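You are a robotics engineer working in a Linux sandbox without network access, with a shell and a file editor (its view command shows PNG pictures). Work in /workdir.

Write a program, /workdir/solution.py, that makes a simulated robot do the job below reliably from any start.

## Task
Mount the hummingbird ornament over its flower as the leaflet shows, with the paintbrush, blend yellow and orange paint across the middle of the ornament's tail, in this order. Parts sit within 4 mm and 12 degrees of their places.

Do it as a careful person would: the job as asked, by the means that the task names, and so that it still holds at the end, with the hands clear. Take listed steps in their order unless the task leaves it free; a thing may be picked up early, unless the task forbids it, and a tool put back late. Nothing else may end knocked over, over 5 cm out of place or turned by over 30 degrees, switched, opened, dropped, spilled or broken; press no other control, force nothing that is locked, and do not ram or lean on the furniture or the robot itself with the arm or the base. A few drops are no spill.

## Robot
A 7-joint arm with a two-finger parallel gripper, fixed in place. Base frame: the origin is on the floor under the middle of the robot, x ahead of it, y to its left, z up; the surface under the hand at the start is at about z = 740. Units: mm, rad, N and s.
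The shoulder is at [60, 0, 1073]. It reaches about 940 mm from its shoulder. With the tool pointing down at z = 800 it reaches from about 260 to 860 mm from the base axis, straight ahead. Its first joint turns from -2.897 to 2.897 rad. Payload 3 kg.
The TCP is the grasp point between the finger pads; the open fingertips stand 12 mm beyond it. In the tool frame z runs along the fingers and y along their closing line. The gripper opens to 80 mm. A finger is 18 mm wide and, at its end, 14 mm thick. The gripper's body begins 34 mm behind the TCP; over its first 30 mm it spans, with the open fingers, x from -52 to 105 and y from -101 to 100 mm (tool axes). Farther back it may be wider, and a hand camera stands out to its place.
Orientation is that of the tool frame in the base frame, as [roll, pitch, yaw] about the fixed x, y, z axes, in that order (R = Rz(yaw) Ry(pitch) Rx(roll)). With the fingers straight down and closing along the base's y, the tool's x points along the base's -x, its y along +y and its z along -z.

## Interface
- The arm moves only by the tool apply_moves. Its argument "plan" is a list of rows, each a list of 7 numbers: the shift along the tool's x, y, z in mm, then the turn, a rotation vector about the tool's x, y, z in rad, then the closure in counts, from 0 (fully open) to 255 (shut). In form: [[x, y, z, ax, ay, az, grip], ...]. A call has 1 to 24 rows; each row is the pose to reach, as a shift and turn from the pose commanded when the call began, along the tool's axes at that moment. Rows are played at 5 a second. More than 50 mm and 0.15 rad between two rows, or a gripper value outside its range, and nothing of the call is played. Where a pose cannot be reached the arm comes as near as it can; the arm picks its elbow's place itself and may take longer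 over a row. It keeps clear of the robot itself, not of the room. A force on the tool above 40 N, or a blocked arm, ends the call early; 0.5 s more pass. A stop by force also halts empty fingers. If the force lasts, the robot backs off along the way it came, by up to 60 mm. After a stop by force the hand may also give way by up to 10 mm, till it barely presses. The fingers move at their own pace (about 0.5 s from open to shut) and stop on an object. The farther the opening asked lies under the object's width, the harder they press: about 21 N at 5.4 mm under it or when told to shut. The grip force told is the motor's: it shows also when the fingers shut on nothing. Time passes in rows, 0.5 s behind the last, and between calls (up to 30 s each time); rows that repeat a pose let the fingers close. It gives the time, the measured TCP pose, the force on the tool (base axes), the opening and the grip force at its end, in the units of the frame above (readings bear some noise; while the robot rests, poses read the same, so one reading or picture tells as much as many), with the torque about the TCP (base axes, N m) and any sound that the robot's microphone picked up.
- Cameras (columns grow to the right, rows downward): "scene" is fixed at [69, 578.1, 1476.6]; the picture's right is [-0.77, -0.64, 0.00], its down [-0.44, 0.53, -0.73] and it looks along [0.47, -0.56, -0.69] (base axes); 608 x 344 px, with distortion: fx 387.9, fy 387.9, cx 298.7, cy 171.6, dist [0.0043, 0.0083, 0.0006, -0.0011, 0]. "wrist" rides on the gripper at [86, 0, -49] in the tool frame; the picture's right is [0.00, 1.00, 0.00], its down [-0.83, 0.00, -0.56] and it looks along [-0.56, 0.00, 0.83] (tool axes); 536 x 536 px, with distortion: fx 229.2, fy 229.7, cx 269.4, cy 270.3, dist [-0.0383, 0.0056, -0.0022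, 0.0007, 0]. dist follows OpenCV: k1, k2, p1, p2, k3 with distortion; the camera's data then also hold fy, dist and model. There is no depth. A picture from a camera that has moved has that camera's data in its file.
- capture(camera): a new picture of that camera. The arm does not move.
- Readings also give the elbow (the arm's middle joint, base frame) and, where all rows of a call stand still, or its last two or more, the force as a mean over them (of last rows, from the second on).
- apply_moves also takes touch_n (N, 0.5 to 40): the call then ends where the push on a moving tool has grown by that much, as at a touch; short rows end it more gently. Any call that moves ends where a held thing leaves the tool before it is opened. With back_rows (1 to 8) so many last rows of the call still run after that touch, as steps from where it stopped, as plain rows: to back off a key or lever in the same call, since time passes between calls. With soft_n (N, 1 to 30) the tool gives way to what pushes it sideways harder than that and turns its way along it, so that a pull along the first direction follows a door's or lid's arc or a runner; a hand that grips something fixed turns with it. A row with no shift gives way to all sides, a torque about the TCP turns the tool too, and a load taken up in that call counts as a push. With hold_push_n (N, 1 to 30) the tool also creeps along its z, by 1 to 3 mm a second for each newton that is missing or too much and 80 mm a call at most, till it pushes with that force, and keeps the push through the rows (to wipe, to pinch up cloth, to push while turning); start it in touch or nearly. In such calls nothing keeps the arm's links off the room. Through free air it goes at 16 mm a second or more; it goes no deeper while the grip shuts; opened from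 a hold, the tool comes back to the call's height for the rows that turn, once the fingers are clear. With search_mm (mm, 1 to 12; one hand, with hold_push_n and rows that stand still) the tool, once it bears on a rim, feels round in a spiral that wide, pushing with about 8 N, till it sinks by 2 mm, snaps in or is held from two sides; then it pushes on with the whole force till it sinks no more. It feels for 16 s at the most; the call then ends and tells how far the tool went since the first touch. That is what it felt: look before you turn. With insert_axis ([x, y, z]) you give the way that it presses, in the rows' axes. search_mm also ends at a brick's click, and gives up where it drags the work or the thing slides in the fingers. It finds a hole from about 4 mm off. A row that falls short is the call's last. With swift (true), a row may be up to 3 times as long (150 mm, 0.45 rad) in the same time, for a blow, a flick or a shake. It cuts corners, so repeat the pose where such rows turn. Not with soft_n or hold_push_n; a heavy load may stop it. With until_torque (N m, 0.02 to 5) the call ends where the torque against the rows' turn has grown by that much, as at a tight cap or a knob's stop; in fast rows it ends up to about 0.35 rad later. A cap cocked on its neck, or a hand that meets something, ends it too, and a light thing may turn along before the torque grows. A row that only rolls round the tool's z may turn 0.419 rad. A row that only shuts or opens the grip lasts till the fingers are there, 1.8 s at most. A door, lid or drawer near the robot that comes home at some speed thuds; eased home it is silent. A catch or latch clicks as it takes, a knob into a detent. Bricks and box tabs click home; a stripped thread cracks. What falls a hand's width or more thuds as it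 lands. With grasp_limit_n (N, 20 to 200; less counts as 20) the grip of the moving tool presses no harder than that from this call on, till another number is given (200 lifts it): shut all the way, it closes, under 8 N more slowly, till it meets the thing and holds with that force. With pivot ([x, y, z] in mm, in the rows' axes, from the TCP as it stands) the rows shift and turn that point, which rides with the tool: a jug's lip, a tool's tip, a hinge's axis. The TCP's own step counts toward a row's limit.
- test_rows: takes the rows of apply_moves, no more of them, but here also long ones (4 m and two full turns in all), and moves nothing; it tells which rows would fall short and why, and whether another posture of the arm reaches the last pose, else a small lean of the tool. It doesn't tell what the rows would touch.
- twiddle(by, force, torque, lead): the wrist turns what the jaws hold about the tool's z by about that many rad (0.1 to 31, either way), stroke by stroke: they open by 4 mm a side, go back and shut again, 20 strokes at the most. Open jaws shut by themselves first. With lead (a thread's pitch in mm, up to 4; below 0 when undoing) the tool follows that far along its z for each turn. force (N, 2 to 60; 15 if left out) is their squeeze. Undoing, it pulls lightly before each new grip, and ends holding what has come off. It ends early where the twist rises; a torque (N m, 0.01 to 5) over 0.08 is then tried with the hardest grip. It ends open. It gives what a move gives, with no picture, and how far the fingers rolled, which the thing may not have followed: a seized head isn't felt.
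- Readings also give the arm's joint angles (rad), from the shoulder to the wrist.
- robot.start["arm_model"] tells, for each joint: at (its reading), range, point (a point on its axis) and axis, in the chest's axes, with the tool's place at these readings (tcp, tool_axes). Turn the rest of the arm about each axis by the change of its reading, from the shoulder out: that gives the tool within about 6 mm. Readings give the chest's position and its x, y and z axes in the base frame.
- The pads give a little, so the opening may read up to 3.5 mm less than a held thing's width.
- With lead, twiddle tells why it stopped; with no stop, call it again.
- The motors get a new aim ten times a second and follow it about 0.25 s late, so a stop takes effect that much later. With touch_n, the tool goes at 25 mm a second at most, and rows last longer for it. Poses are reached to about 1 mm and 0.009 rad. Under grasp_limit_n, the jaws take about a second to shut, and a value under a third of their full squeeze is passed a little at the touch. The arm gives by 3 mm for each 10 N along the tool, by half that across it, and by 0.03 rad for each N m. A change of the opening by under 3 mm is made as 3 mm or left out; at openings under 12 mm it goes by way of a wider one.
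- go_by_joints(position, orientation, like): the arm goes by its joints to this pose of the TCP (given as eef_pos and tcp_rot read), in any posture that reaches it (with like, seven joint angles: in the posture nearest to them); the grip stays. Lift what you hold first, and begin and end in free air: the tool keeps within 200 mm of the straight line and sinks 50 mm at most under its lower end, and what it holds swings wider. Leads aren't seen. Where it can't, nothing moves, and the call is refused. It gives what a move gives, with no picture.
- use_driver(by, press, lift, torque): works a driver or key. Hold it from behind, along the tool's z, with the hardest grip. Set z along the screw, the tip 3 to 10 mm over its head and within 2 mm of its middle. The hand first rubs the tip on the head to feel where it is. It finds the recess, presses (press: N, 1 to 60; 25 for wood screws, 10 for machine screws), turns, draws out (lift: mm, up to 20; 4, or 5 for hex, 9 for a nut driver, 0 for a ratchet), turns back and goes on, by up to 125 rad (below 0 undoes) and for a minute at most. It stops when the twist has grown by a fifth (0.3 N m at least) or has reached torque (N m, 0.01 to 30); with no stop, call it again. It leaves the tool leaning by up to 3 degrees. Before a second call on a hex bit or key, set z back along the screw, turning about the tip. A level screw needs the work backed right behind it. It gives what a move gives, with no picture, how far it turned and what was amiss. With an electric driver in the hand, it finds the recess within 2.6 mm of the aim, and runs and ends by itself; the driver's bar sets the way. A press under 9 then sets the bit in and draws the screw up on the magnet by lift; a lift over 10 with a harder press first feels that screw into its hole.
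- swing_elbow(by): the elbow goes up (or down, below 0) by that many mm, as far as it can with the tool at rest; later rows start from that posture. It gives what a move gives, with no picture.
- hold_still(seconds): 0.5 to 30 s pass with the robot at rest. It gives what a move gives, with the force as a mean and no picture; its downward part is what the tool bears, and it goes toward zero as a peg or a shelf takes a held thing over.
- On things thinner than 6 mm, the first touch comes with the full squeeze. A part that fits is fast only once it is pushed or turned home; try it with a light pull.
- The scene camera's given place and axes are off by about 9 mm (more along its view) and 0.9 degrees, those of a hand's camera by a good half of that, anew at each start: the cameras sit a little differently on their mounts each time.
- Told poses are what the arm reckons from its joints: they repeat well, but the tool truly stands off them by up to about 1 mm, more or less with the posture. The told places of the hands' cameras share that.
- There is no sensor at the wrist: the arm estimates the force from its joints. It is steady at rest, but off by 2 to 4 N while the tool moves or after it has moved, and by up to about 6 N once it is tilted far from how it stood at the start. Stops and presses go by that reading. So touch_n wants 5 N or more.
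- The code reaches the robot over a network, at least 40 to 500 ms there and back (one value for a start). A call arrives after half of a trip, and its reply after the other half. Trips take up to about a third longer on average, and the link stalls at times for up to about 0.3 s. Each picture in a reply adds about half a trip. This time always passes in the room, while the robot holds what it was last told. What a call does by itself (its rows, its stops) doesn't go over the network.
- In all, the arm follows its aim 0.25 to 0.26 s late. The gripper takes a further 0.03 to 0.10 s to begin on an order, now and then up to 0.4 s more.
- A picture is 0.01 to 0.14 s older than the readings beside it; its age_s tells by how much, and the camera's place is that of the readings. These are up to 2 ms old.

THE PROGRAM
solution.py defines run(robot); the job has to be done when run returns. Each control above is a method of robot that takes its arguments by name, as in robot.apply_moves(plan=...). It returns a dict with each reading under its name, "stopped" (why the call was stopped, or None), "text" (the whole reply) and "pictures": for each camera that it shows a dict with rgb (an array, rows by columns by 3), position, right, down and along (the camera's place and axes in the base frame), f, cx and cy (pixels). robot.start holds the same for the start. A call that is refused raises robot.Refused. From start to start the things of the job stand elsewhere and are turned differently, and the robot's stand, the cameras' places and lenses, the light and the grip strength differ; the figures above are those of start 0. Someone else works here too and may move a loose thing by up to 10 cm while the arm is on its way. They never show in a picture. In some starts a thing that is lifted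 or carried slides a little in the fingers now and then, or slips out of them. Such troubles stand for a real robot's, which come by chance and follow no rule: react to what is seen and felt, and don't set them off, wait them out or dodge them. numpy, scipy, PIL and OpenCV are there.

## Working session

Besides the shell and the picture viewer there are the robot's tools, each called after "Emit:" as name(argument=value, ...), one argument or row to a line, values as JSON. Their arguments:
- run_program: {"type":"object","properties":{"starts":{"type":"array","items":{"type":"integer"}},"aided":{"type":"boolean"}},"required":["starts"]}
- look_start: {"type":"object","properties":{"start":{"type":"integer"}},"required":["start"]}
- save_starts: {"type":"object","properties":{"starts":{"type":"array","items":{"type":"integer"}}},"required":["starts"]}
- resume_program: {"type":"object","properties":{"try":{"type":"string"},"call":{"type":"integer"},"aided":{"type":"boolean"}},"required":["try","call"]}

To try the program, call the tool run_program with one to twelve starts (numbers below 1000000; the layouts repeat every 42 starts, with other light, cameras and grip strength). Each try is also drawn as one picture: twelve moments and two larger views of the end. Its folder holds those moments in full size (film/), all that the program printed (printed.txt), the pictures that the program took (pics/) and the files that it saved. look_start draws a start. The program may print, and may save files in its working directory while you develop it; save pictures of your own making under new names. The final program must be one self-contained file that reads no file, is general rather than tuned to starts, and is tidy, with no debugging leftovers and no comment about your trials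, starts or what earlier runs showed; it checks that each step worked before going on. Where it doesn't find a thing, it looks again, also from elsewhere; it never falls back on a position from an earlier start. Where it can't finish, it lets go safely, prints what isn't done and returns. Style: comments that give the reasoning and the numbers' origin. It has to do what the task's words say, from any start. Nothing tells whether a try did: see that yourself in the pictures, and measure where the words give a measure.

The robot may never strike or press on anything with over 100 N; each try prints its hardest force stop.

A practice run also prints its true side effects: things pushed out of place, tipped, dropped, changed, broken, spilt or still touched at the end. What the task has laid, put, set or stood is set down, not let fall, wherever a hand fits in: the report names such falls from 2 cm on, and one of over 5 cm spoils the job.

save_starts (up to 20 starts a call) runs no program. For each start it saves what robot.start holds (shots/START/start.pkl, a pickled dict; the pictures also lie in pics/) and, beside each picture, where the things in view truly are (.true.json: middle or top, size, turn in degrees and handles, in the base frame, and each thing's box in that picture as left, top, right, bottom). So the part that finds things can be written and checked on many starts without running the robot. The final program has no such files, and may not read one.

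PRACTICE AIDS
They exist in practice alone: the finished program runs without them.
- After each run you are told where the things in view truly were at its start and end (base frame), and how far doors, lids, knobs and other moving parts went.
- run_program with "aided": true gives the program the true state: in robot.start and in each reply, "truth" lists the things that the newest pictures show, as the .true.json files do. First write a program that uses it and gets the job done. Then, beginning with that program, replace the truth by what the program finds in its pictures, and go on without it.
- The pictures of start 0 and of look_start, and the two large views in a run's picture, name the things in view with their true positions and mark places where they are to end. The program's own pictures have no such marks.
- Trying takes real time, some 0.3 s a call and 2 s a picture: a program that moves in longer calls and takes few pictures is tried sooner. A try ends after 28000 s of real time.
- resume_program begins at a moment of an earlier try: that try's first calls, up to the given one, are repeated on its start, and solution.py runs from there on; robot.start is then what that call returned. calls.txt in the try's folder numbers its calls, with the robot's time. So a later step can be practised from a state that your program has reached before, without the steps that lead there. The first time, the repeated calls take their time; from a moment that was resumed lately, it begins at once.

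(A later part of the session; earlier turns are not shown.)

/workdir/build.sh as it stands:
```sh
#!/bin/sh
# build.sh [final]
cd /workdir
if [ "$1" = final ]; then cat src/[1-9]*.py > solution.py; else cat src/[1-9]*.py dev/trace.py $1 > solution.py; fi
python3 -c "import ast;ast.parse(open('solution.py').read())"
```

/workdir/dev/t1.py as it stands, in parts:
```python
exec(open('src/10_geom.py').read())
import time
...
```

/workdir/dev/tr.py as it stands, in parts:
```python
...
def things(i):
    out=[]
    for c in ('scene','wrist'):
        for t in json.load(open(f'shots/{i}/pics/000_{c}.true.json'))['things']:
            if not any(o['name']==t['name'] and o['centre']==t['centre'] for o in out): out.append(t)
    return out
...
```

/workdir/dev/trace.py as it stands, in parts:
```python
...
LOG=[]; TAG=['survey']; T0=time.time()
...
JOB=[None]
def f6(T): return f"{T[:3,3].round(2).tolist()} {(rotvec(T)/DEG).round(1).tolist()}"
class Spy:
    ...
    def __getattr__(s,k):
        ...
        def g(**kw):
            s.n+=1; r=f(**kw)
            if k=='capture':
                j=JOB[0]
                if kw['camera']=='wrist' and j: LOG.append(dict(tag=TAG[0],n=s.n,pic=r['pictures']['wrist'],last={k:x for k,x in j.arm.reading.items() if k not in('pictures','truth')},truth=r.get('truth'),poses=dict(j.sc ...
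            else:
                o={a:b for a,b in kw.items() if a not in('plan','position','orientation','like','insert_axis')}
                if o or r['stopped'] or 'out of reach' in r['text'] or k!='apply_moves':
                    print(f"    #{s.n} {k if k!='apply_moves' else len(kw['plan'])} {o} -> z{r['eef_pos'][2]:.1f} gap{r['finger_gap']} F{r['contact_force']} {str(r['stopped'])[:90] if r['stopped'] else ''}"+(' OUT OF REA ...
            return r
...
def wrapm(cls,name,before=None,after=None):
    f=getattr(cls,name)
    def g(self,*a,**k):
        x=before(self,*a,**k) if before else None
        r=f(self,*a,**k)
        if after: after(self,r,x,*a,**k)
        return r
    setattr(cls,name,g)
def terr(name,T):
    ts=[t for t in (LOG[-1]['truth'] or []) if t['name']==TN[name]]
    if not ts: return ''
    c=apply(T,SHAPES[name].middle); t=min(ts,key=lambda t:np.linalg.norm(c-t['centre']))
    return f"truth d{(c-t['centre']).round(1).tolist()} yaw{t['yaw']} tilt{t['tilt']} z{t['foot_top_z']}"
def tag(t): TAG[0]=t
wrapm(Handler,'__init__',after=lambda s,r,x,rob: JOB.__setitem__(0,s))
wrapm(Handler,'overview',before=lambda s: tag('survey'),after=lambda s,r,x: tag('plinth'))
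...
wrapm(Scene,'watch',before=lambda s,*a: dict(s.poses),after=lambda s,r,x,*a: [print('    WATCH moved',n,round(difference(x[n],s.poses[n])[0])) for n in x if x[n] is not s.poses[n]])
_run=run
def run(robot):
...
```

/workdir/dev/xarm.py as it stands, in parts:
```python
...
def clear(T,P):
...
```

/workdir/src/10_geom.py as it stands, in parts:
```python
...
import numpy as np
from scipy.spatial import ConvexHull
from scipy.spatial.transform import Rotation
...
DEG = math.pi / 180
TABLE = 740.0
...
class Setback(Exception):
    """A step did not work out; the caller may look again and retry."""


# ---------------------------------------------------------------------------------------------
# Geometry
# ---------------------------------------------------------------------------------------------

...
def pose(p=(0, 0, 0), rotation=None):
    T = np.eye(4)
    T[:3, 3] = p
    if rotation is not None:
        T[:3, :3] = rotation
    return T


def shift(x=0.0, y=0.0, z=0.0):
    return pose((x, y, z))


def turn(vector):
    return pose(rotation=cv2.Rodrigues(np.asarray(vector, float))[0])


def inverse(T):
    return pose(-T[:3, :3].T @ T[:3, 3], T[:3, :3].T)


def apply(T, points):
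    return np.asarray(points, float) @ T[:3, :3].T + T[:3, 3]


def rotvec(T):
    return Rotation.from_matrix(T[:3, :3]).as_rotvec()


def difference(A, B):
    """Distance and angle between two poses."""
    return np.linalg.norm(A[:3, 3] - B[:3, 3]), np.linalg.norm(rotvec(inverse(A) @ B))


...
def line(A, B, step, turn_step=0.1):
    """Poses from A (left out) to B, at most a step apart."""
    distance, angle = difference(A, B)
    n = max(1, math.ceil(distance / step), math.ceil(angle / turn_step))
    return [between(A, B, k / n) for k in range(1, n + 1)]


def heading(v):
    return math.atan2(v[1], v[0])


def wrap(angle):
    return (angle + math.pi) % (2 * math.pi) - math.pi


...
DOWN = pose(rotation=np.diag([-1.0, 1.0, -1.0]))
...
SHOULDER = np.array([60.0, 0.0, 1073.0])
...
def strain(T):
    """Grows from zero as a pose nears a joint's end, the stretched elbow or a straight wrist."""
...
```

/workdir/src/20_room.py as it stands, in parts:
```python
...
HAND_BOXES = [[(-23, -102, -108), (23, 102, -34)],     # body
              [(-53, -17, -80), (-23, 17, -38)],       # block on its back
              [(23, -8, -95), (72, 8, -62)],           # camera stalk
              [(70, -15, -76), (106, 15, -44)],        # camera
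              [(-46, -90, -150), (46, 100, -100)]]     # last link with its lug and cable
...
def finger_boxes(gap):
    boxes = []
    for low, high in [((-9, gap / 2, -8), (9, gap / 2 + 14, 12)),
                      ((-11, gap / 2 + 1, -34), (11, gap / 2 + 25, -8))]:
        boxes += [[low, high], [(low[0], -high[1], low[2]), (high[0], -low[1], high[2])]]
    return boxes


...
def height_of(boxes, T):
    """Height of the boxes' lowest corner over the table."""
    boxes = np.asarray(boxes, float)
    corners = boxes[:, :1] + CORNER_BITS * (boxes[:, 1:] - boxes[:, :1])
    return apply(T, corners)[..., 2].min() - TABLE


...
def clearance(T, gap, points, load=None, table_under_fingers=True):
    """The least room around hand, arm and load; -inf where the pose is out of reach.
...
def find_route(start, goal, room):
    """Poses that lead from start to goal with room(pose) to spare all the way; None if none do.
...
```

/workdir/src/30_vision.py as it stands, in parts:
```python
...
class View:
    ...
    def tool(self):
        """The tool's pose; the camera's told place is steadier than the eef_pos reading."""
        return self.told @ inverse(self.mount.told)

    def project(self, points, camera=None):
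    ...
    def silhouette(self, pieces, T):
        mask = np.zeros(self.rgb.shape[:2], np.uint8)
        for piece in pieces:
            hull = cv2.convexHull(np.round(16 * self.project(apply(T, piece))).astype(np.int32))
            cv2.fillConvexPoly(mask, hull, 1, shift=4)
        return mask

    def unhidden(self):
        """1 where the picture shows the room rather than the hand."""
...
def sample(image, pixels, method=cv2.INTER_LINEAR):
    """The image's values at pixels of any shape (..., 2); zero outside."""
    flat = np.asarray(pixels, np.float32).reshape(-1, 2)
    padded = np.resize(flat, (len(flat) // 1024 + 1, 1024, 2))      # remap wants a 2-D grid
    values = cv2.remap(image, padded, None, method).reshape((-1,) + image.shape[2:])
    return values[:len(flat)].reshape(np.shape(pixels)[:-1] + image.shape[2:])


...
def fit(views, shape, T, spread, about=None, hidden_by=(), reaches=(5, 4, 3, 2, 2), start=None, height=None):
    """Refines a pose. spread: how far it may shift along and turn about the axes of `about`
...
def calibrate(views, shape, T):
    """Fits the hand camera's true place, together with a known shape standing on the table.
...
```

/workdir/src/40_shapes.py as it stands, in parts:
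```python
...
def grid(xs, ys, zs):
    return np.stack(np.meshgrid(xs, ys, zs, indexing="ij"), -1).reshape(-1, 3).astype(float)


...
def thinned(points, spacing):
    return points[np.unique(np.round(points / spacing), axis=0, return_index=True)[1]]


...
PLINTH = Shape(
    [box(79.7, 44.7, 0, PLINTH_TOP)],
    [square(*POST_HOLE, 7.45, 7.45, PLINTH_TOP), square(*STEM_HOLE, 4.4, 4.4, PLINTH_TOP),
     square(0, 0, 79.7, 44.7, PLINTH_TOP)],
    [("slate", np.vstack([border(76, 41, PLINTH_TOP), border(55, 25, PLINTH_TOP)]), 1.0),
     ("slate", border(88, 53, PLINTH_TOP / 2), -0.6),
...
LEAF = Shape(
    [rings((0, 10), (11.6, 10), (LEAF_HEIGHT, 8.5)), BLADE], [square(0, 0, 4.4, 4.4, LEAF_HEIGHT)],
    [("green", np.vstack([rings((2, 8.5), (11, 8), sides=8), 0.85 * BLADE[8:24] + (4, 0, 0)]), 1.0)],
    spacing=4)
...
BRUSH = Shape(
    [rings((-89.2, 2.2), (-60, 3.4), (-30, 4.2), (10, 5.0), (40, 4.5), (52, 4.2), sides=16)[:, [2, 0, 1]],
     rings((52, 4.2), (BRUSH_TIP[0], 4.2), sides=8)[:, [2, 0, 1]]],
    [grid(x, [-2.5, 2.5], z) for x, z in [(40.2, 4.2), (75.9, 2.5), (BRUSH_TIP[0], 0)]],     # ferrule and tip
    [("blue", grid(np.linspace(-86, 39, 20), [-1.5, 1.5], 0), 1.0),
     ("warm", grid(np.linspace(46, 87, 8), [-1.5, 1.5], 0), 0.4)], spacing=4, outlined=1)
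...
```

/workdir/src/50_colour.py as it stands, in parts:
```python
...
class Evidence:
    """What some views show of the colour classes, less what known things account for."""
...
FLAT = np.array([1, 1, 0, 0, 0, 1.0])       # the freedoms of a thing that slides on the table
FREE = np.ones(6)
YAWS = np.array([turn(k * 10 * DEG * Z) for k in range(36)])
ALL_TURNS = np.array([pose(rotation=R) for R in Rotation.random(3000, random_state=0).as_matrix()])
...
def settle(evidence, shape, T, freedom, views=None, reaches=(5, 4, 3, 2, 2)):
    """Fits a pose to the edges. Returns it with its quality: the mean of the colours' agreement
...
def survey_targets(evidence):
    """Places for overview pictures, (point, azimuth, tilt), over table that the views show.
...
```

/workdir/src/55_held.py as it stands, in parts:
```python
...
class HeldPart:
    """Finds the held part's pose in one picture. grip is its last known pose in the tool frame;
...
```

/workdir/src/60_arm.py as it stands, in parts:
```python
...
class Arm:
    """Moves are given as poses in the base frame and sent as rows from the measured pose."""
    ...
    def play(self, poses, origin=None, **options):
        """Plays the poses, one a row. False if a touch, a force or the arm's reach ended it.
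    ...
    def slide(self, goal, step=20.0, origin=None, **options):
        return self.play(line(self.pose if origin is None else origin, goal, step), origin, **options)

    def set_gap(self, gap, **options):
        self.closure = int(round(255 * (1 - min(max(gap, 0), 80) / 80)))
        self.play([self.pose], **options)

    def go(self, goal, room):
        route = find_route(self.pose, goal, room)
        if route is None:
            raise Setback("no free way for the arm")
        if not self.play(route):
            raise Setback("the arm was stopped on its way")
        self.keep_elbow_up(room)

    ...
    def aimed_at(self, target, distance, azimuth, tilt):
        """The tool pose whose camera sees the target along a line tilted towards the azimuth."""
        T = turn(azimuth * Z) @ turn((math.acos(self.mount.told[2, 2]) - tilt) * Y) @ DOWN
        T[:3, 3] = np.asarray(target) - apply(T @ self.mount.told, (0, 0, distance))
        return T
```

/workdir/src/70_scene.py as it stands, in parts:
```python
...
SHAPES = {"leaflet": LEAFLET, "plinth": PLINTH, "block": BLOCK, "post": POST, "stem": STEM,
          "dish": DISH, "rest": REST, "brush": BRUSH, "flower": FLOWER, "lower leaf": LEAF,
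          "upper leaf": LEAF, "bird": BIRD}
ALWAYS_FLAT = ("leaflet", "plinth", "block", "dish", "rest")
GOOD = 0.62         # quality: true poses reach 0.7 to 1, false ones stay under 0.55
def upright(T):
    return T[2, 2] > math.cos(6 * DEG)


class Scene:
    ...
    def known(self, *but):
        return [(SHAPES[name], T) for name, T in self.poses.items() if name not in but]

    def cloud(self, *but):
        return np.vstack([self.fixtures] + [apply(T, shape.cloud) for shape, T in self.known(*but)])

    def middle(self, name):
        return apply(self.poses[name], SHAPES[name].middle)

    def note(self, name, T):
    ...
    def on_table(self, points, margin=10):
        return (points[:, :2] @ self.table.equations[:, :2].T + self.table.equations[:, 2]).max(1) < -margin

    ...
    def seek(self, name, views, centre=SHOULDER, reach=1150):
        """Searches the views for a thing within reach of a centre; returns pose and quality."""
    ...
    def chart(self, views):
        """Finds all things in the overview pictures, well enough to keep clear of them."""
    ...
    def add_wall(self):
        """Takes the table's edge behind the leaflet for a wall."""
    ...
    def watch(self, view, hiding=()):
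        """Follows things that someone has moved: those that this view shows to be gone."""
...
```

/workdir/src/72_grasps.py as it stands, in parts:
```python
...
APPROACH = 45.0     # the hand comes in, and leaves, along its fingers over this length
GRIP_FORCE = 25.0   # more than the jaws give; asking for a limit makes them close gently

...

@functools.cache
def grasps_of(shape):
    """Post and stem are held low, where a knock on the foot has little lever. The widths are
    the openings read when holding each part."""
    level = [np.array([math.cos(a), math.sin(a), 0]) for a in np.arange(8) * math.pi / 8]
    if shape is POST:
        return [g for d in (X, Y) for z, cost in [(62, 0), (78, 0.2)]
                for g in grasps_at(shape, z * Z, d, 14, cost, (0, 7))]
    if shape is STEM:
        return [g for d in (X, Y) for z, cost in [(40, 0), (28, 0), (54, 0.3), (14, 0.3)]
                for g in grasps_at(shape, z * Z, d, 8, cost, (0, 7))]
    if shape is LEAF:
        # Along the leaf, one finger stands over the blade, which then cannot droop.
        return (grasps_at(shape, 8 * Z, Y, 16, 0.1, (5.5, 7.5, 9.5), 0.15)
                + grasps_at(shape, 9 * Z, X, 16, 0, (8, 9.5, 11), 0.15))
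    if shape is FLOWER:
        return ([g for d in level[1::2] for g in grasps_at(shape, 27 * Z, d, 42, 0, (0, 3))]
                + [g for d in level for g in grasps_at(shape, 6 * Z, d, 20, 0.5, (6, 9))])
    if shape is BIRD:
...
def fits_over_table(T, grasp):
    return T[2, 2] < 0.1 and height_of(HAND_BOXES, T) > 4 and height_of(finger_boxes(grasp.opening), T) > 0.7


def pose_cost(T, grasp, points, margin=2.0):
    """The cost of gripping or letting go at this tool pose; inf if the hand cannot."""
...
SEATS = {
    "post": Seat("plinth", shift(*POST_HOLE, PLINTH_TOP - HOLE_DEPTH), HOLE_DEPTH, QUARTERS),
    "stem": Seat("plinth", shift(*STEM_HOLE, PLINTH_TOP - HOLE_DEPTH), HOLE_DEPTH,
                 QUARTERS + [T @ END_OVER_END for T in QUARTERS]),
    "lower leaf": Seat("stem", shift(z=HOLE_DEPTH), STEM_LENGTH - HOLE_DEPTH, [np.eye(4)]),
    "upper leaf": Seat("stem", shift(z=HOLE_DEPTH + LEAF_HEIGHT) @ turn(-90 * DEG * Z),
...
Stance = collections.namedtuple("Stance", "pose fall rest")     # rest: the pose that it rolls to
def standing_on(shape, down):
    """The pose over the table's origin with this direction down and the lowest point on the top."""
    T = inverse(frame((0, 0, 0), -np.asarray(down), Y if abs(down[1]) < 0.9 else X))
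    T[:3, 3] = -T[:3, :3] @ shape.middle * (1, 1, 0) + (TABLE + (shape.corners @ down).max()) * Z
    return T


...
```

```bash
cd /workdir && python3 - <<'EOF'
s=open('src/72_grasps.py').read()
s=s[:s.index("@functools.cache\ndef stances_of")]+'''@functools.cache
def stances_of(shape):
    if shape is BRUSH:
        return [Stance(shift(z=TABLE + 5), 0.0, shift(z=TABLE + 5))]
    volumes = [ConvexHull(piece).volume for piece in shape.pieces]
    centre = np.average([piece.mean(0) for piece in shape.pieces], 0, volumes)
    coarse = thinned(ALL_TURNS[:, 2, :3], 0.25)
    downs = np.vstack([coarse, ALL_TURNS[:, 2, :3], ConvexHull(shape.corners).equations[:, :3]])
    heights = ((shape.corners - centre) @ downs.T).max(0)
    # Steps of 25 degrees also roll it out of stances that a nudge would upset.
    lower = np.where(downs @ downs.T > math.cos(25 * DEG), heights, math.inf).argmin(1)
    rests = lower
    for _ in range(12):
        rests = lower[rests]
    falls = heights - heights[rests]
    return [Stance(standing_on(shape, downs[k]), falls[k], standing_on(shape, downs[rests[k]]))
            for k in np.union1d(rests, range(len(coarse))) if falls[k] < 10]
'''
open('src/72_grasps.py','w').write(s)
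EOF
cat > src/75_job.py <<'EOF'


# ---------------------------------------------------------------------------------------------
# Looking for things
# ---------------------------------------------------------------------------------------------

class Finder:
    def __init__(self, robot):
        self.arm = Arm(robot)
        self.scene = Scene(robot.start["pictures"]["scene"]["position"])
        self.held = self.grasp = self.grip = None       # grip: the held thing's pose in the tool frame
        self.lost_at = {}

    def room(self):
        points, gap = self.scene.cloud(), self.arm.gap
        load = (SHAPES[self.held], self.grip) if self.held else None
        return lambda T: clearance(T, gap, points, load)

    def go(self, T):
        self.arm.go(T, self.room())

    def load(self, view):
        return [(SHAPES[self.held], view.tool @ self.grip)] if self.held else []

    def look(self):
        view = self.arm.look()
        if view.mount.calibrated:
            self.scene.watch(view, self.load(view))
        return view

    def look_aside(self, view):
        """Blanks the held thing out of a view that is to be searched for others."""
        for shape, T in self.load(view):
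            view.unhidden()[cv2.dilate(view.silhouette(shape.pieces, T), np.ones((9, 9), np.uint8)) > 0] = 0
        return view

    def look_at(self, target, distance=170, tilt=10, side=0):
        """A picture from as near to the given distance and angles (degrees) as the arm gets."""
        outward, options = heading(target - SHOULDER), []
        for a, t, extra in itertools.product(range(-180, 180, 15), range(0, 80, 10), (0, 40, 90, 160)):
            T = self.arm.aimed_at(target, distance + extra, outward + a * DEG, t * DEG)
            options.append((abs(wrap((a - side) * DEG)) + abs(t - tilt) / 40 + extra / 80 + strain(T), T))
        room = self.room()
        for cost, T in sorted(options, key=lambda option: option[0]):
            if cost < 10 and room(T) > 22 and find_route(self.arm.pose, T, room):
                self.go(T)
                return self.look_aside(self.look())
        raise Setback("no place to look from")

    def overview(self):
        """Pictures of the whole table, taken from high above all things."""
        azimuth = heading(self.arm.pose[:3, 3] - SHOULDER)
        first = apply(shift(SHOULDER[0], 0, TABLE) @ turn(azimuth * Z), 470 * X)
        self.go(self.arm.aimed_at(first, 480, azimuth, 10 * DEG))
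        views, visited = [self.look_aside(self.arm.look())], [first]
        while True:
            targets = [target for target in survey_targets(Evidence(views))
                       if np.linalg.norm(visited - target[0], axis=1).min() > 60]
            if not targets:
                return views
            place, azimuth, tilt = min(targets, key=lambda t: np.linalg.norm(t[0] - visited[-1]))
            visited.append(place)
            T = self.arm.aimed_at(place, 420, azimuth, tilt)
            if self.room()(T) > 30:
                self.go(T)
                views.append(self.look_aside(self.arm.look()))

    def get_bearings(self):
        """Charts the table, calibrates the hand camera on the plinth, and charts it again."""
        scene, views = self.scene, self.overview()
        scene.chart(views)
        for name in ("leaflet", "plinth"):
            if name not in scene.poses:
                raise Setback(f"the {name} is not to be seen")
        scene.add_wall()
        close = [self.look_at(scene.middle("plinth") + 10 * Z, *angles) for angles in [
            (220, 20, -60), (150, 10, -90), (150, 45, 0), (150, 10, 90), (160, 40, 60)]]
        T = scene.poses["plinth"]
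        wide = [view for view in views
                if sample(view.unhidden(), view.project(apply(T, PLINTH.corners))).min() > 0.9]
        # From far to near, since the camera's error shifts the nearest pictures most.
        T, _ = calibrate(wide + close[:1], PLINTH, T)
        T, support = calibrate(wide + close, PLINTH, T)
        if support < 0.7:
            self.arm.mount.error = np.eye(4)
            raise Setback("the hand camera could not be calibrated")
        self.arm.mount.calibrated = True
        scene.chart(views + close)
        scene.note("plinth", T)

    def find(self, name):
        """Gets a thing's pose from close pictures: at its last place, then all over the table."""
        scene, shape = self.scene, SHAPES[name]
        near = scene.middle(name) if name in scene.poses else self.lost_at.pop(name, None)
        for _ in range(3):
            views = []
            for tilt, side in [] if near is None else [(15, 0), (40, 60), (40, -60)]:
                views.append(self.look_at(near, 175, tilt, side))
                T, quality = self.refit(name, views)
                if quality < 0.8:
                    T, quality = max((T, quality), scene.seek(name, views, near, 200), key=lambda e: e[1])
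                if quality > GOOD:
                    near = apply(T, shape.middle)
                    # One picture does for a thing that stands; the others have to be triangulated.
                    if len(views) == 3 or (quality > 0.75 and (len(views) == 2 or self.stands(name, T))):
                        scene.note(name, T)
                        return
            T, quality = scene.seek(name, self.overview())
            near = apply(T, shape.middle) if quality > GOOD - 0.15 else None
        raise Setback(f"the {name} is not to be found")

    @staticmethod
    def stands(name, T):
        return name in ALWAYS_FLAT or (name not in ("bird", "brush") and upright(T) and T[2, 3] < TABLE + 7)

    def refit(self, name, views):
        """Refines a known pose; one view cannot tell height and tilt, so it leaves them."""
        T = self.scene.poses.get(name)
        if T is None:
            return None, 0.0
        freedom = FLAT if len(views) == 1 or self.stands(name, T) else FREE
        return settle(Evidence(views, self.scene.known(name)), SHAPES[name], T, freedom, views)


# ---------------------------------------------------------------------------------------------
# Taking and putting down. A use is a function that gives the cost of a grasp for the step that
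# follows the taking; inf where that grasp will not do.
# ---------------------------------------------------------------------------------------------

class Handler(Finder):
    def fetch(self, name, use):
        """Takes a thing in a way that suits the use. Where it lies so that no such grasp is to be
        had, it is first put down nearer, or nearer to upright."""
        scene, shape = self.scene, SHAPES[name]
        for _ in range(4):
            self.find(name)
            points = scene.cloud(name)
            options = [(grasp.cost + pose_cost(scene.poses[name] @ grasp.tool, grasp, points), grasp)
                       for grasp in grasps_of(shape)]
            options = sorted((option for option in options if option[0] < 10), key=lambda option: option[0])
            best, choice = 10, None
            for cost, grasp in options:
                if cost < best and (total := cost + use(grasp)) < best:
                    best, choice = total, grasp
            if choice is not None:
                return self.take(name, choice)
            grasp, T = self.plan_resting(name, options, use)
            self.take(name, grasp)
            self.put_down(T)
        raise Setback(f"the {name} cannot be held as it has to be")

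    def free_places(self, name, count=3):
        """Clear places on the table where the arm is nimble, the nearest to the plinth first."""
        scene = self.scene
        places = grid(range(-700, 701, 25), range(-700, 701, 25), TABLE)
        radius = np.linalg.norm((places - SHOULDER)[:, :2], axis=1)
        keep = (np.abs(radius - 520) < 140) & scene.on_table(places, 110) & (np.abs(np.arctan2(
            places[:, 1], places[:, 0])) < 110 * DEG)
        places, radius = places[keep], radius[keep]
        room = KDTree(scene.cloud(name)[:, :2]).query(places[:, :2])[0] - SHAPES[name].radius
        costs = (np.linalg.norm(places - scene.poses["plinth"][:3, 3], axis=1) / 5 + np.abs(radius - 520) / 3
                 - np.minimum(room, 110) + 1000 * (room < 20))
        chosen = []
        for _ in range(count):
            chosen.append(places[costs.argmin()])
            costs[np.linalg.norm(places - chosen[-1], axis=1) < 100] = math.inf
        return chosen

    def plan_resting(self, name, options, use):
        """Picks one of the options (cost, grasp), and a pose on the table to put the thing in.
        Best is one from which it can be taken for the use; else it should end nearer upright."""
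        shape, points = SHAPES[name], self.scene.cloud(name)
        useful = [grasp for grasp in grasps_of(shape) if use(grasp) < 10]
        plans = []
        for stance in stances_of(shape):
            holds = [(cost, grasp) for cost, grasp in options if fits_over_table(stance.pose @ grasp.tool, grasp)]
            if holds:
                onward = [grasp for grasp in useful if fits_over_table(stance.rest @ grasp.tool, grasp)]
                cost = 0.3 * stance.fall + (0 if onward else 6 - 2 * stance.rest[2, 2])
                plans.append((cost, stance, holds[:12], onward[::1 + len(onward) // 12]))
        best, choice, places = math.inf, None, self.free_places(name)
        for least, stance, holds, onward in sorted(plans, key=lambda plan: plan[0]):
            for place, yaw in itertools.product(places, YAWS[::3]):
                if least + holds[0][0] >= best:
                    break
                spot = shift(*place[:2]) @ yaw
                cost, grasp = min(((cost + pose_cost(spot @ stance.pose @ grasp.tool, grasp, points), grasp)
                                   for cost, grasp in holds), key=lambda option: option[0])
                if onward and stance.fall == 0 and least + cost < best:
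                    cost += min([5] + [pose_cost(spot @ stance.pose @ g.tool, g, points) for g in onward])
                if least + cost < best:
                    best, choice = least + cost, (grasp, spot @ stance.pose)
        if choice is None:
            raise Setback(f"no way to move the {name}")
        return choice

    def take(self, name, grasp):
        arm, scene = self.arm, self.scene
        planned = scene.poses[name]
        arm.set_gap(grasp.opening)
        self.go(planned @ grasp.tool @ shift(z=-APPROACH))
        view = self.look()
        T, quality = self.refit(name, [view])
        distance, angle = difference(T, planned)
        if quality < GOOD - 0.1 or distance > 8 or angle > 12 * DEG:
            raise Setback(f"the {name} is not where it was")
        scene.note(name, T)
        goal = scene.poses[name] @ grasp.tool
        way = line(view.tool, goal @ shift(z=-30), 8) + line(goal @ shift(z=-30), goal, 3)
        arm.play(way, view.tool, touch_n=8)
        if difference(arm.pose, goal)[0] > 3:
            arm.slide(arm.pose @ shift(z=-30))
            raise Setback(f"the fingers met something on their way to the {name}")
        # Closing centres the part between the pads and lines it up with them; the rest of the
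        # arm's error stays in the grip.
        error = inverse(goal) @ arm.look().tool
        arm.set_gap(0, grasp_limit_n=GRIP_FORCE)
        self.grip = inverse(grasp.tool @ shift(error[0, 3], 0, error[2, 3]) @ turn(rotvec(error)[1] * Y))
        self.held, self.grasp = name, grasp
        del scene.poses[name]
        if not max(grasp.width - 5, EMPTY) < arm.gap < grasp.width + 3.5:
            self.let_go()
            raise Setback(f"the fingers did not close on the {name}")
        self.lift(20)

    def lift(self, guided):
        """Straight up: slowly over the length that a seat may guide it, then till it is clear."""
        start, room = self.arm.pose, self.room()
        top = next((h for h in range(int(guided) + 20, 100, 10) if room(shift(z=h) @ start) > 10), guided + 20)
        slow_end = shift(z=guided) @ start
        if not self.arm.play(line(start, slow_end, 3) + line(slow_end, shift(z=top) @ start, 8)):
            raise Setback(f"the {self.held} did not come up")

    def check_grip(self, view, height=None):
        """Sees how the held thing sits in the fingers now."""
        if self.arm.gap < EMPTY:
            raise Setback(f"the {self.held} has slipped out")
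        grip, quality = HeldPart(view, SHAPES[self.held], self.grip, self.scene.known()).fit(height)
        if quality < 0.45:
            raise Regrip(f"the {self.held} is not as it should be in the fingers")
        self.grip = grip

    def put_down(self, T):
        """Lowers the held thing into a pose till it touches, and lets go."""
        arm = self.arm
        self.go(shift(z=30) @ T @ inverse(self.grip))
        view = self.look()
        try:
            self.check_grip(view)
        except Regrip:
            pass        # however it sits, the touch ends the way down
        goal = T @ inverse(self.grip)
        if height_of(HAND_BOXES, goal) < 2:
            goal = shift(z=-30) @ view.tool
        # The way ends 3 mm low, or where the fingertips would meet the table.
        low = shift(z=-min(3.0, height_of(finger_boxes(self.grasp.opening), goal) - 0.5)) @ goal
        over = shift(z=12) @ low
        arm.play(line(view.tool, over, 4) + line(over, low, 1), view.tool, touch_n=5.5)
        self.let_go()

    def lay_aside(self, use):
        name = self.held
        self.put_down(self.plan_resting(name, [(0.0, self.present_grasp())], use)[1])

    def present_grasp(self):
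        return self.grasp._replace(tool=inverse(self.grip))

    def let_go(self):
        """Opens the fingers and draws the hand back along them."""
        arm = self.arm
        self.scene.note(self.held, arm.pose @ self.grip)
        self.held = None
        arm.set_gap(self.grasp.opening)
        start = arm.pose
        arm.play(line(start, start @ shift(z=-20), 4) + line(start @ shift(z=-20), start @ shift(z=-APPROACH), 9),
                 touch_n=12)

    def take_stock(self):
        """After a setback: if the fingers are empty, the thing lies somewhere below them."""
        self.arm.wait()
        if self.held and self.arm.gap < EMPTY:
            self.lost_at[self.held] = np.r_[(self.arm.pose @ self.grip)[:2, 3], TABLE]
            self.held = None
        if self.room()(self.arm.pose) < 10:
            self.arm.slide(shift(z=25) @ self.arm.pose, 4, touch_n=10)
EOF
cat > src/80_mount.py <<'EOF'


# ---------------------------------------------------------------------------------------------
# Mounting the parts
# ---------------------------------------------------------------------------------------------

HOVER = 12.0        # from this high the camera sees under the part to the mouth of its seat
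# The seats have 1 mm of play, so tries 0.8 mm apart leave no gap. The tries reach farther along
# the camera's view, where a picture tells least.
TRIES = sorted(grid(np.arange(-3, 4) * 0.8, np.arange(-2, 3) * 0.8, 0), key=lambda p: math.hypot(p[0], 1.4 * p[1]))


class Assembler(Handler):
    def seat_pose(self, name):
        """Where a part belongs. Its holder's measured pose gives the place, the plinth the turn."""
        seat = SEATS[name]
        T = self.scene.poses[seat.holder] @ seat.place
        return T if seat.holder == "plinth" else pose(T[:3, 3], (self.seat_pose(seat.holder) @ seat.place)[:3, :3])

    def tool_at(self, name, way, height):
        return self.seat_pose(name) @ shift(z=height) @ way @ inverse(self.grip)

    def height_over_seat(self, name, way):
        return (self.arm.pose @ self.grip @ inverse(way))[2, 3] - self.seat_pose(name)[2, 3]

    def ways_in(self, name, grasp, points, margin=2.0):
        """How a part can be mounted with a grasp, the cheapest first: (cost, turn, height of the
        release). The palm may meet the stem before a leaf is down; the leaf then slides the rest."""
        ways, seat = [], SEATS[name]
        for way in seat.turns:
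            T = self.seat_pose(name) @ way @ grasp.tool
            if T[2, 2] > 0.1 or clearance(shift(z=seat.travel + HOVER + 10) @ T, grasp.width, points) < margin + 2:
                ways.append((math.inf, way, 0))
                continue
            ways.append(min(((pose_cost(shift(z=early) @ T, grasp, points, margin) + 0.05 * early, way, early)
                             for early in ((0, 3, 6, 9, 12) if SHAPES[name] is LEAF else (0,))),
                            key=lambda entry: entry[0]))
        if name == "flower":
            # Its eight petals do not tell how its square socket lies, so two turns are needed.
            pairs = [[a, b] for a, b in zip(ways, ways[1:] + ways[:1])]
            return sorted(min(pairs, key=lambda pair: pair[0][0] + pair[1][0]), key=lambda entry: -entry[0])
        return [min(ways, key=lambda entry: entry[0])]

    def mounting_use(self, name):
        points, costs = self.scene.cloud(name), {}

        def use(grasp):
            key = grasp.tool.tobytes()
            if key not in costs:
                costs[key] = self.ways_in(name, grasp, points)[0][0]
            return costs[key]

        return use

    def sight_plinth(self, view):
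        scene = self.scene
        T, support = fit([view], PLINTH, scene.poses["plinth"], (3, 3, 0, 0, 0, 0.05),
                         hidden_by=scene.known("plinth") + self.load(view), reaches=(8, 5, 3, 2, 2))
        if support > 0.55:
            scene.note("plinth", T)
        return support > 0.55

    def sight_mounted(self, name, views, spread):
        """Fits a part near its seat; returns its pose and the share of its outline that is seen."""
        hiding = self.scene.known(name) + self.load(views[-1])
        return fit(views, SHAPES[name], self.seat_pose(name), spread, hidden_by=hiding, reaches=(6, 4, 3, 2, 2))

    def sight_holder(self, name, view):
        """Updates plinth and holder from the picture that also shows the held part, so that the
        camera's remaining error is the same for both."""
        holder = SEATS[name].holder
        if not self.sight_plinth(view):
            self.find("plinth")
            raise Setback("the plinth was not where it had been")
        if holder != "plinth":
            # Post and stem have 1 mm of play in their holes, and may lean within it.
            T, support = self.sight_mounted(holder, [view], (0.5, 0.5, 0, 0.015, 0.015, 0.03))
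            if support > 0.5:
                self.scene.poses[holder] = T
            else:
                self.confirm(holder)
                raise Setback(f"the {holder} was not to be seen under the {name}")

    def align(self, name, way):
        """Brings the held part over the mouth of its seat; returns the tool's pose."""
        for _ in range(5):
            view = self.look()
            self.check_grip(view)
            self.sight_holder(name, view)
            goal = self.tool_at(name, way, SEATS[name].travel + HOVER)
            distance, angle = difference(view.tool @ self.grip, goal @ self.grip)
            if distance < 1.2 and angle < 1.5 * DEG:
                return view.tool
            if min(map(self.room(), line(view.tool, goal, 8))) < 2:
                raise Regrip(f"the {name} has turned too far in the fingers")
            self.arm.slide(goal, 4, view.tool)
        raise Setback(f"the {name} could not be lined up")

    def try_mouth(self, name, way, offset, origin):
        """Lowers the part through the mouth of its seat. If it meets the rim, it comes back up
        and the height of that touch is returned."""
        arm, travel = self.arm, SEATS[name].travel
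        over, inside = (pose(offset) @ self.tool_at(name, way, travel + h) for h in (2.5, -4.5))
        # At 0.8 mm a row, the arm's lag adds only some 3 N to a touch.
        arm.play(line(origin, over, 2.5, 0.06) + line(over, inside, 0.8), origin, touch_n=6)
        if arm.gap < EMPTY:
            raise Setback(f"the {name} has slipped out")
        height = self.height_over_seat(name, way) - travel
        if height < -3:
            return None
        arm.slide(shift(z=3) @ arm.pose, 1.5)
        return height

    def enter(self, name, ways):
        """Finds the seat's mouth by eye, and where that misses, by feel; returns the way that fits."""
        arm, travel = self.arm, SEATS[name].travel
        self.go(self.tool_at(name, ways[0][1], travel + HOVER + 10))
        for offsets in (TRIES[:1], TRIES[:5], TRIES[5:13]):
            for _, way, early in ways:
                if len(ways) > 1 or offsets[0] is not TRIES[0] or len(offsets) == 1:
                    arm.slide(self.tool_at(name, way, travel + HOVER), 5)
                    origin = self.align(name, way)
                for offset in offsets:
                    sight = turn(heading(apply(origin, arm.mount.told[:3, 3]) - origin[:3, 3]) * Z)
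                    touch = self.try_mouth(name, way, apply(sight, offset), origin)
                    if touch is None:
                        return way, early
                    view = arm.look()
                    origin = view.tool
                    # The touch tells how far from the camera the part is, which no picture does.
                    felt = (arm.pose @ self.grip)[2, 3] - touch if abs(touch) < 2.5 else None
                    self.check_grip(view, felt if len(offsets) == 1 else None)
        arm.slide(shift(z=HOVER) @ arm.pose, 4)
        raise Regrip(f"the {name} does not find its seat")

    def push_home(self, name, way, early):
        """Straight down, as the seat now guides the part: till it bears, or to the release height."""
        for force in (7, 12):
            left = self.height_over_seat(name, way)
            if left > early + 2.5:
                self.arm.slide(shift(z=(early or -5) - left) @ self.arm.pose, 1.5, touch_n=force)

    def confirm(self, name):
        """Looks whether a part sits in its seat. If not, it and what rests on it count as loose."""
        scene, views = self.scene, []
        for side in (None, 70, -70):
            views.append(self.look() if side is None else
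                         self.look_at(apply(self.seat_pose(name), SHAPES[name].middle), 150, 50, side))
            if not self.sight_plinth(views[-1]):
                views.pop()
                continue
            T, support = self.sight_mounted(name, views, (0.6, 0.6, 3, 0.03, 0.03, 0.1))
            distance, angle = difference(T, self.seat_pose(name))
            if support > 0.55 and distance < 3 and angle < 9 * DEG:
                scene.poses[name] = self.seat_pose(name)
                scene.mounted += [name] * (name not in scene.mounted)
                return
        scene.poses[name] = T if views and support > 0.55 else self.seat_pose(name)
        scene.mounted = [part for part in scene.mounted if name not in (part, SEATS[part].holder)]
        raise Setback(f"the {name} does not sit in its place")

    def mount(self, name):
        if self.held not in (None, name):
            self.lay_aside(self.mounting_use(self.held))
        if self.held is None:
            self.fetch(name, self.mounting_use(name))
        try:
            ways = self.ways_in(name, self.present_grasp(), self.scene.cloud(), 0.3)
            if ways[0][0] == math.inf:
                raise Regrip(f"the {name} cannot be mounted as it is held")
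            way, early = self.enter(name, ways)
        except Regrip:
            self.lay_aside(self.mounting_use(name))
            raise
        self.push_home(name, way, early)
        self.let_go()
        self.confirm(name)
EOF
cat > src/90_run.py <<'EOF'


def run(robot):
    job = Assembler(robot)
    job.get_bearings()
    for _ in range(14):
        missing = [name for name in SEATS if name not in job.scene.mounted]
        if not missing:
            break
        try:
            job.mount(missing[0])
        except Setback as why:
            print("SETBACK", why)
            job.take_stock()
    job.look_at(job.scene.middle("plinth") + 60 * Z, 200, 50)
EOF
python3 - <<'EOF'
def sub(path, old, new, count=1):
    s=open(path).read(); assert old in s, (path, old[:60]); open(path,'w').write(s.replace(old,new,count))
sub('src/10_geom.py','from scipy.spatial import ConvexHull','from scipy.spatial import ConvexHull, KDTree')
sub('src/10_geom.py','''the caller may look again and retry."""
''','''the caller may look again and retry."""


class Regrip(Setback):
    """The held thing has to be put down and taken anew."""
''')
sub('src/72_grasps.py','GRIP_FORCE =','EMPTY = 1.2         # the opening reads less than this on nothing; a wing is 3 mm thick\nGRIP_FORCE =')
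sub('src/60_arm.py','''    def go(self, goal, room):''','''    def wait(self):
        self.reading = self.robot.hold_still(seconds=1.0)

    def go(self, goal, room):''')
s=open('dev/trace.py').read()
a=s.index("wrapm(Handler,'__init__'"); b=s.index("_run=run")
s=s[:a]+'''wrapm(Finder,'__init__',after=lambda s,r,x,rob: JOB.__setitem__(0,s))
wrapm(Finder,'overview',before=lambda s: (tag('survey'),print('  overview p',len(LOG))),after=lambda s,r,x: tag('plinth'))
wrapm(Finder,'get_bearings',after=lambda s,r,x: print('bearings',len(LOG),'cam',f6(s.arm.mount.error),'missing',[n for n in SHAPES if n not in s.scene.poses]))
wrapm(Finder,'find',before=lambda s,n,*a: tag('find '+n),after=lambda s,r,x,n,*a: print(f'found {n} p{len(LOG)-1}',s.scene.middle(n).round(0).tolist(),f'tilt {math.acos(min(1,s.scene.poses[n][2,2]))/DEG:.0f}',terr(n,s.scene.poses[n])))
wrapm(Handler,'take',before=lambda s,n,g: (tag('take '+n),print(f'  take {n} #{s.arm.robot.n} at',g.tool[:3,3].round(1).tolist(),'z',g.tool[:3,2].round(2).tolist(),'y',g.tool[:3,1].round(2).tolist())))
wrapm(Handler,'put_down',before=lambda s,T: (tag('put '+s.held),print(f'  PUT DOWN {s.held} #{s.arm.robot.n}',f6(T))))
Q=[0]
wrapm(HeldPart,'fit',after=lambda s,r,x,*a: Q.__setitem__(0,r[1]))
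def gl(s,x,v,*a):
    d=s.grip@inverse(x); print(f'    grip p{len(LOG)-1} q{Q[0]:.2f}',d[[0,2],3].round(1).tolist(),round(rotvec(d)[1]/DEG,1),terr(s.held,v.tool@s.grip),'felt' if a and a[0] else '')
wrapm(Handler,'check_grip',before=lambda s,*a: s.grip,after=lambda s,r,x,*a: gl(s,x,*a))
wrapm(Assembler,'enter',before=lambda s,n,w: (tag('insert '+n),print(f'  insert {n} #{s.arm.robot.n}',[(round(c,1),e) for c,_,e in w])))
wrapm(Assembler,'sight_plinth',before=lambda s,v: s.scene.poses['plinth'],after=lambda s,r,x,v: (not r or difference(x,s.scene.poses['plinth'])[0]>1.5) and print('    PLINTH',r,f6(inverse(x)@s.scene.poses['plinth'])))
wrapm(Assembler,'sight_mounted',after=lambda s,r,x,n,*a: print(f'    sight {n} p{len(LOG)-1} {r[1]:.2f}',f6(inverse(s.seat_pose(n))@r[0]),terr(n,r[0]) if TAG[0][:4]=='conf' else ''))
wrapm(Assembler,'try_mouth',after=lambda s,r,x,n,w,o,*a: print(f'    try #{s.arm.robot.n}',o[:2].round(1).tolist(),'IN' if r is None else f'rim {r:.1f}'))
wrapm(Assembler,'push_home',after=lambda s,r,x,n,w,e: print(f'    home at {s.height_over_seat(n,w):.1f} F{s.arm.force[2]}'))
wrapm(Assembler,'confirm',before=lambda s,n: tag('confirm '+n))
wrapm(Scene,'watch',before=lambda s,*a: dict(s.poses),after=lambda s,r,x,*a: [print('    WATCH moved',n,round(difference(x[n],s.poses[n])[0])) for n in x if x[n] is not s.poses[n]])
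'''+s[b:]
s=s.replace("if o or r['stopped'] or 'out of reach' in r['text'] or k!='apply_moves':","if 'grasp_limit_n' in o or 'hold_push_n' in o or (r['stopped'] and ('as much as was asked' not in r['stopped'] or TAG[0][:6]!='insert')) or 'out of reach' in r['text']:")
s=s.replace("str(r['stopped'])[:90]","str(r['stopped'])[:70]")
open('dev/trace.py','w').write(s)
EOF
./build.sh && cat dev/p1.py dev/d1.py | head -50
```

```text
exec(open('/workdir/dev/ld.py').read())
for run in sys.argv[1:]:
    V=calrun(run,False); W=[v for v in V if v.tag in('survey','plinth')]
    S=Scene((0,600,1500)); S.chart(W); S.add_wall()
    J=Assembler.__new__(Assembler); J.scene=S
    print(run,'wall',S.fixtures[60].round(),S.fixtures[129].round(),'leaflet',S.poses['leaflet'][:3,3].round())
    for name in SEATS:
        t0=time.time(); pts=S.cloud(name); G=grasps_of(SHAPES[name])
        c=J.choose_grasp(name,lambda g:J.seat_cost(name,g,SEATS[name].turns,pts))
        if c is None: print(name,len(G),'NONE',sum(pose_cost(S.poses[name]@g.tool,g,pts)<9 for g in G)); way=SEATS[name].turns[0]
        else:
            g,(way,early)=c; print(name,len(G),g.tool[:3,3],'z',g.tool[:3,2],'y',g.tool[:3,1],early,round(pose_cost(S.poses[name]@g.tool,g,pts),2),round(J.seat_cost(name,g,SEATS[name].turns,pts)[0],2),f'{time.time()-t0:.1f}s')
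        S.poses[name]=J.seat_pose(name)@(way if name not in('post','stem') else np.eye(4))
exec(open('/workdir/dev/ld.py').read())
TN={'leaflet':'leaflet','plinth':'slate plinth','block':'drying block','post':'oak post','stem':'flower stem','dish':'paint dish','rest':'brush rest','brush':'paintbrush','flower':'clay flower','lower leaf':'clay leaf','upper leaf':'clay leaf','bird':'hummingbird ornament'}
def err(V,name,T):
    ts=[t for v in V for t in v.truth or [] if t['name']==TN[name]]
    if not ts or T is None: return '-'
    c=apply(T,SHAPES[name].middle); t=min(ts,key=lambda t:np.linalg.norm(c-t['centre']))
    return f"{np.linalg.norm(c-t['centre']):.0f}mm/{wrap(heading(T[:3,0])-t['yaw']*DEG)/DEG:.0f}d/t{math.acos(min(1,T[2,2]))/DEG:.0f}:{t['tilt']}"
def drawall(v,S,s=1.0): return draw(v,S.known(),c=(268,268),r=268,s=s)
if __name__=='__main__':
  ims=[]
  for run in sys.argv[1:]:
    for cal in (0,1):
        V=calrun(run,False) if cal else loadlog('runs/'+run)
        W=[v for v in V if v.tag=='survey' or (cal and v.tag=='plinth')]
        S=Scene(); Q={}; note=S.note; t0=time.time()
        def n(name,T,q): Q[name]=q; note(name,T,q)
        S.note=n; S.chart(W)
        print(run,cal,f'{time.time()-t0:.0f}s',' '.join(f"{k}:{Q.get(k,0):.2f},{err(V,k,S.poses.get(k))}" for k in SHAPES))
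    E=Evidence(W); ims.append(drawall(E.best_views(S.middle('plinth'),400)[0] if 0 else [v for v in V if v.tag=='survey'][-3],S))
  mont(ims,'dev/a.png',3,1)
```

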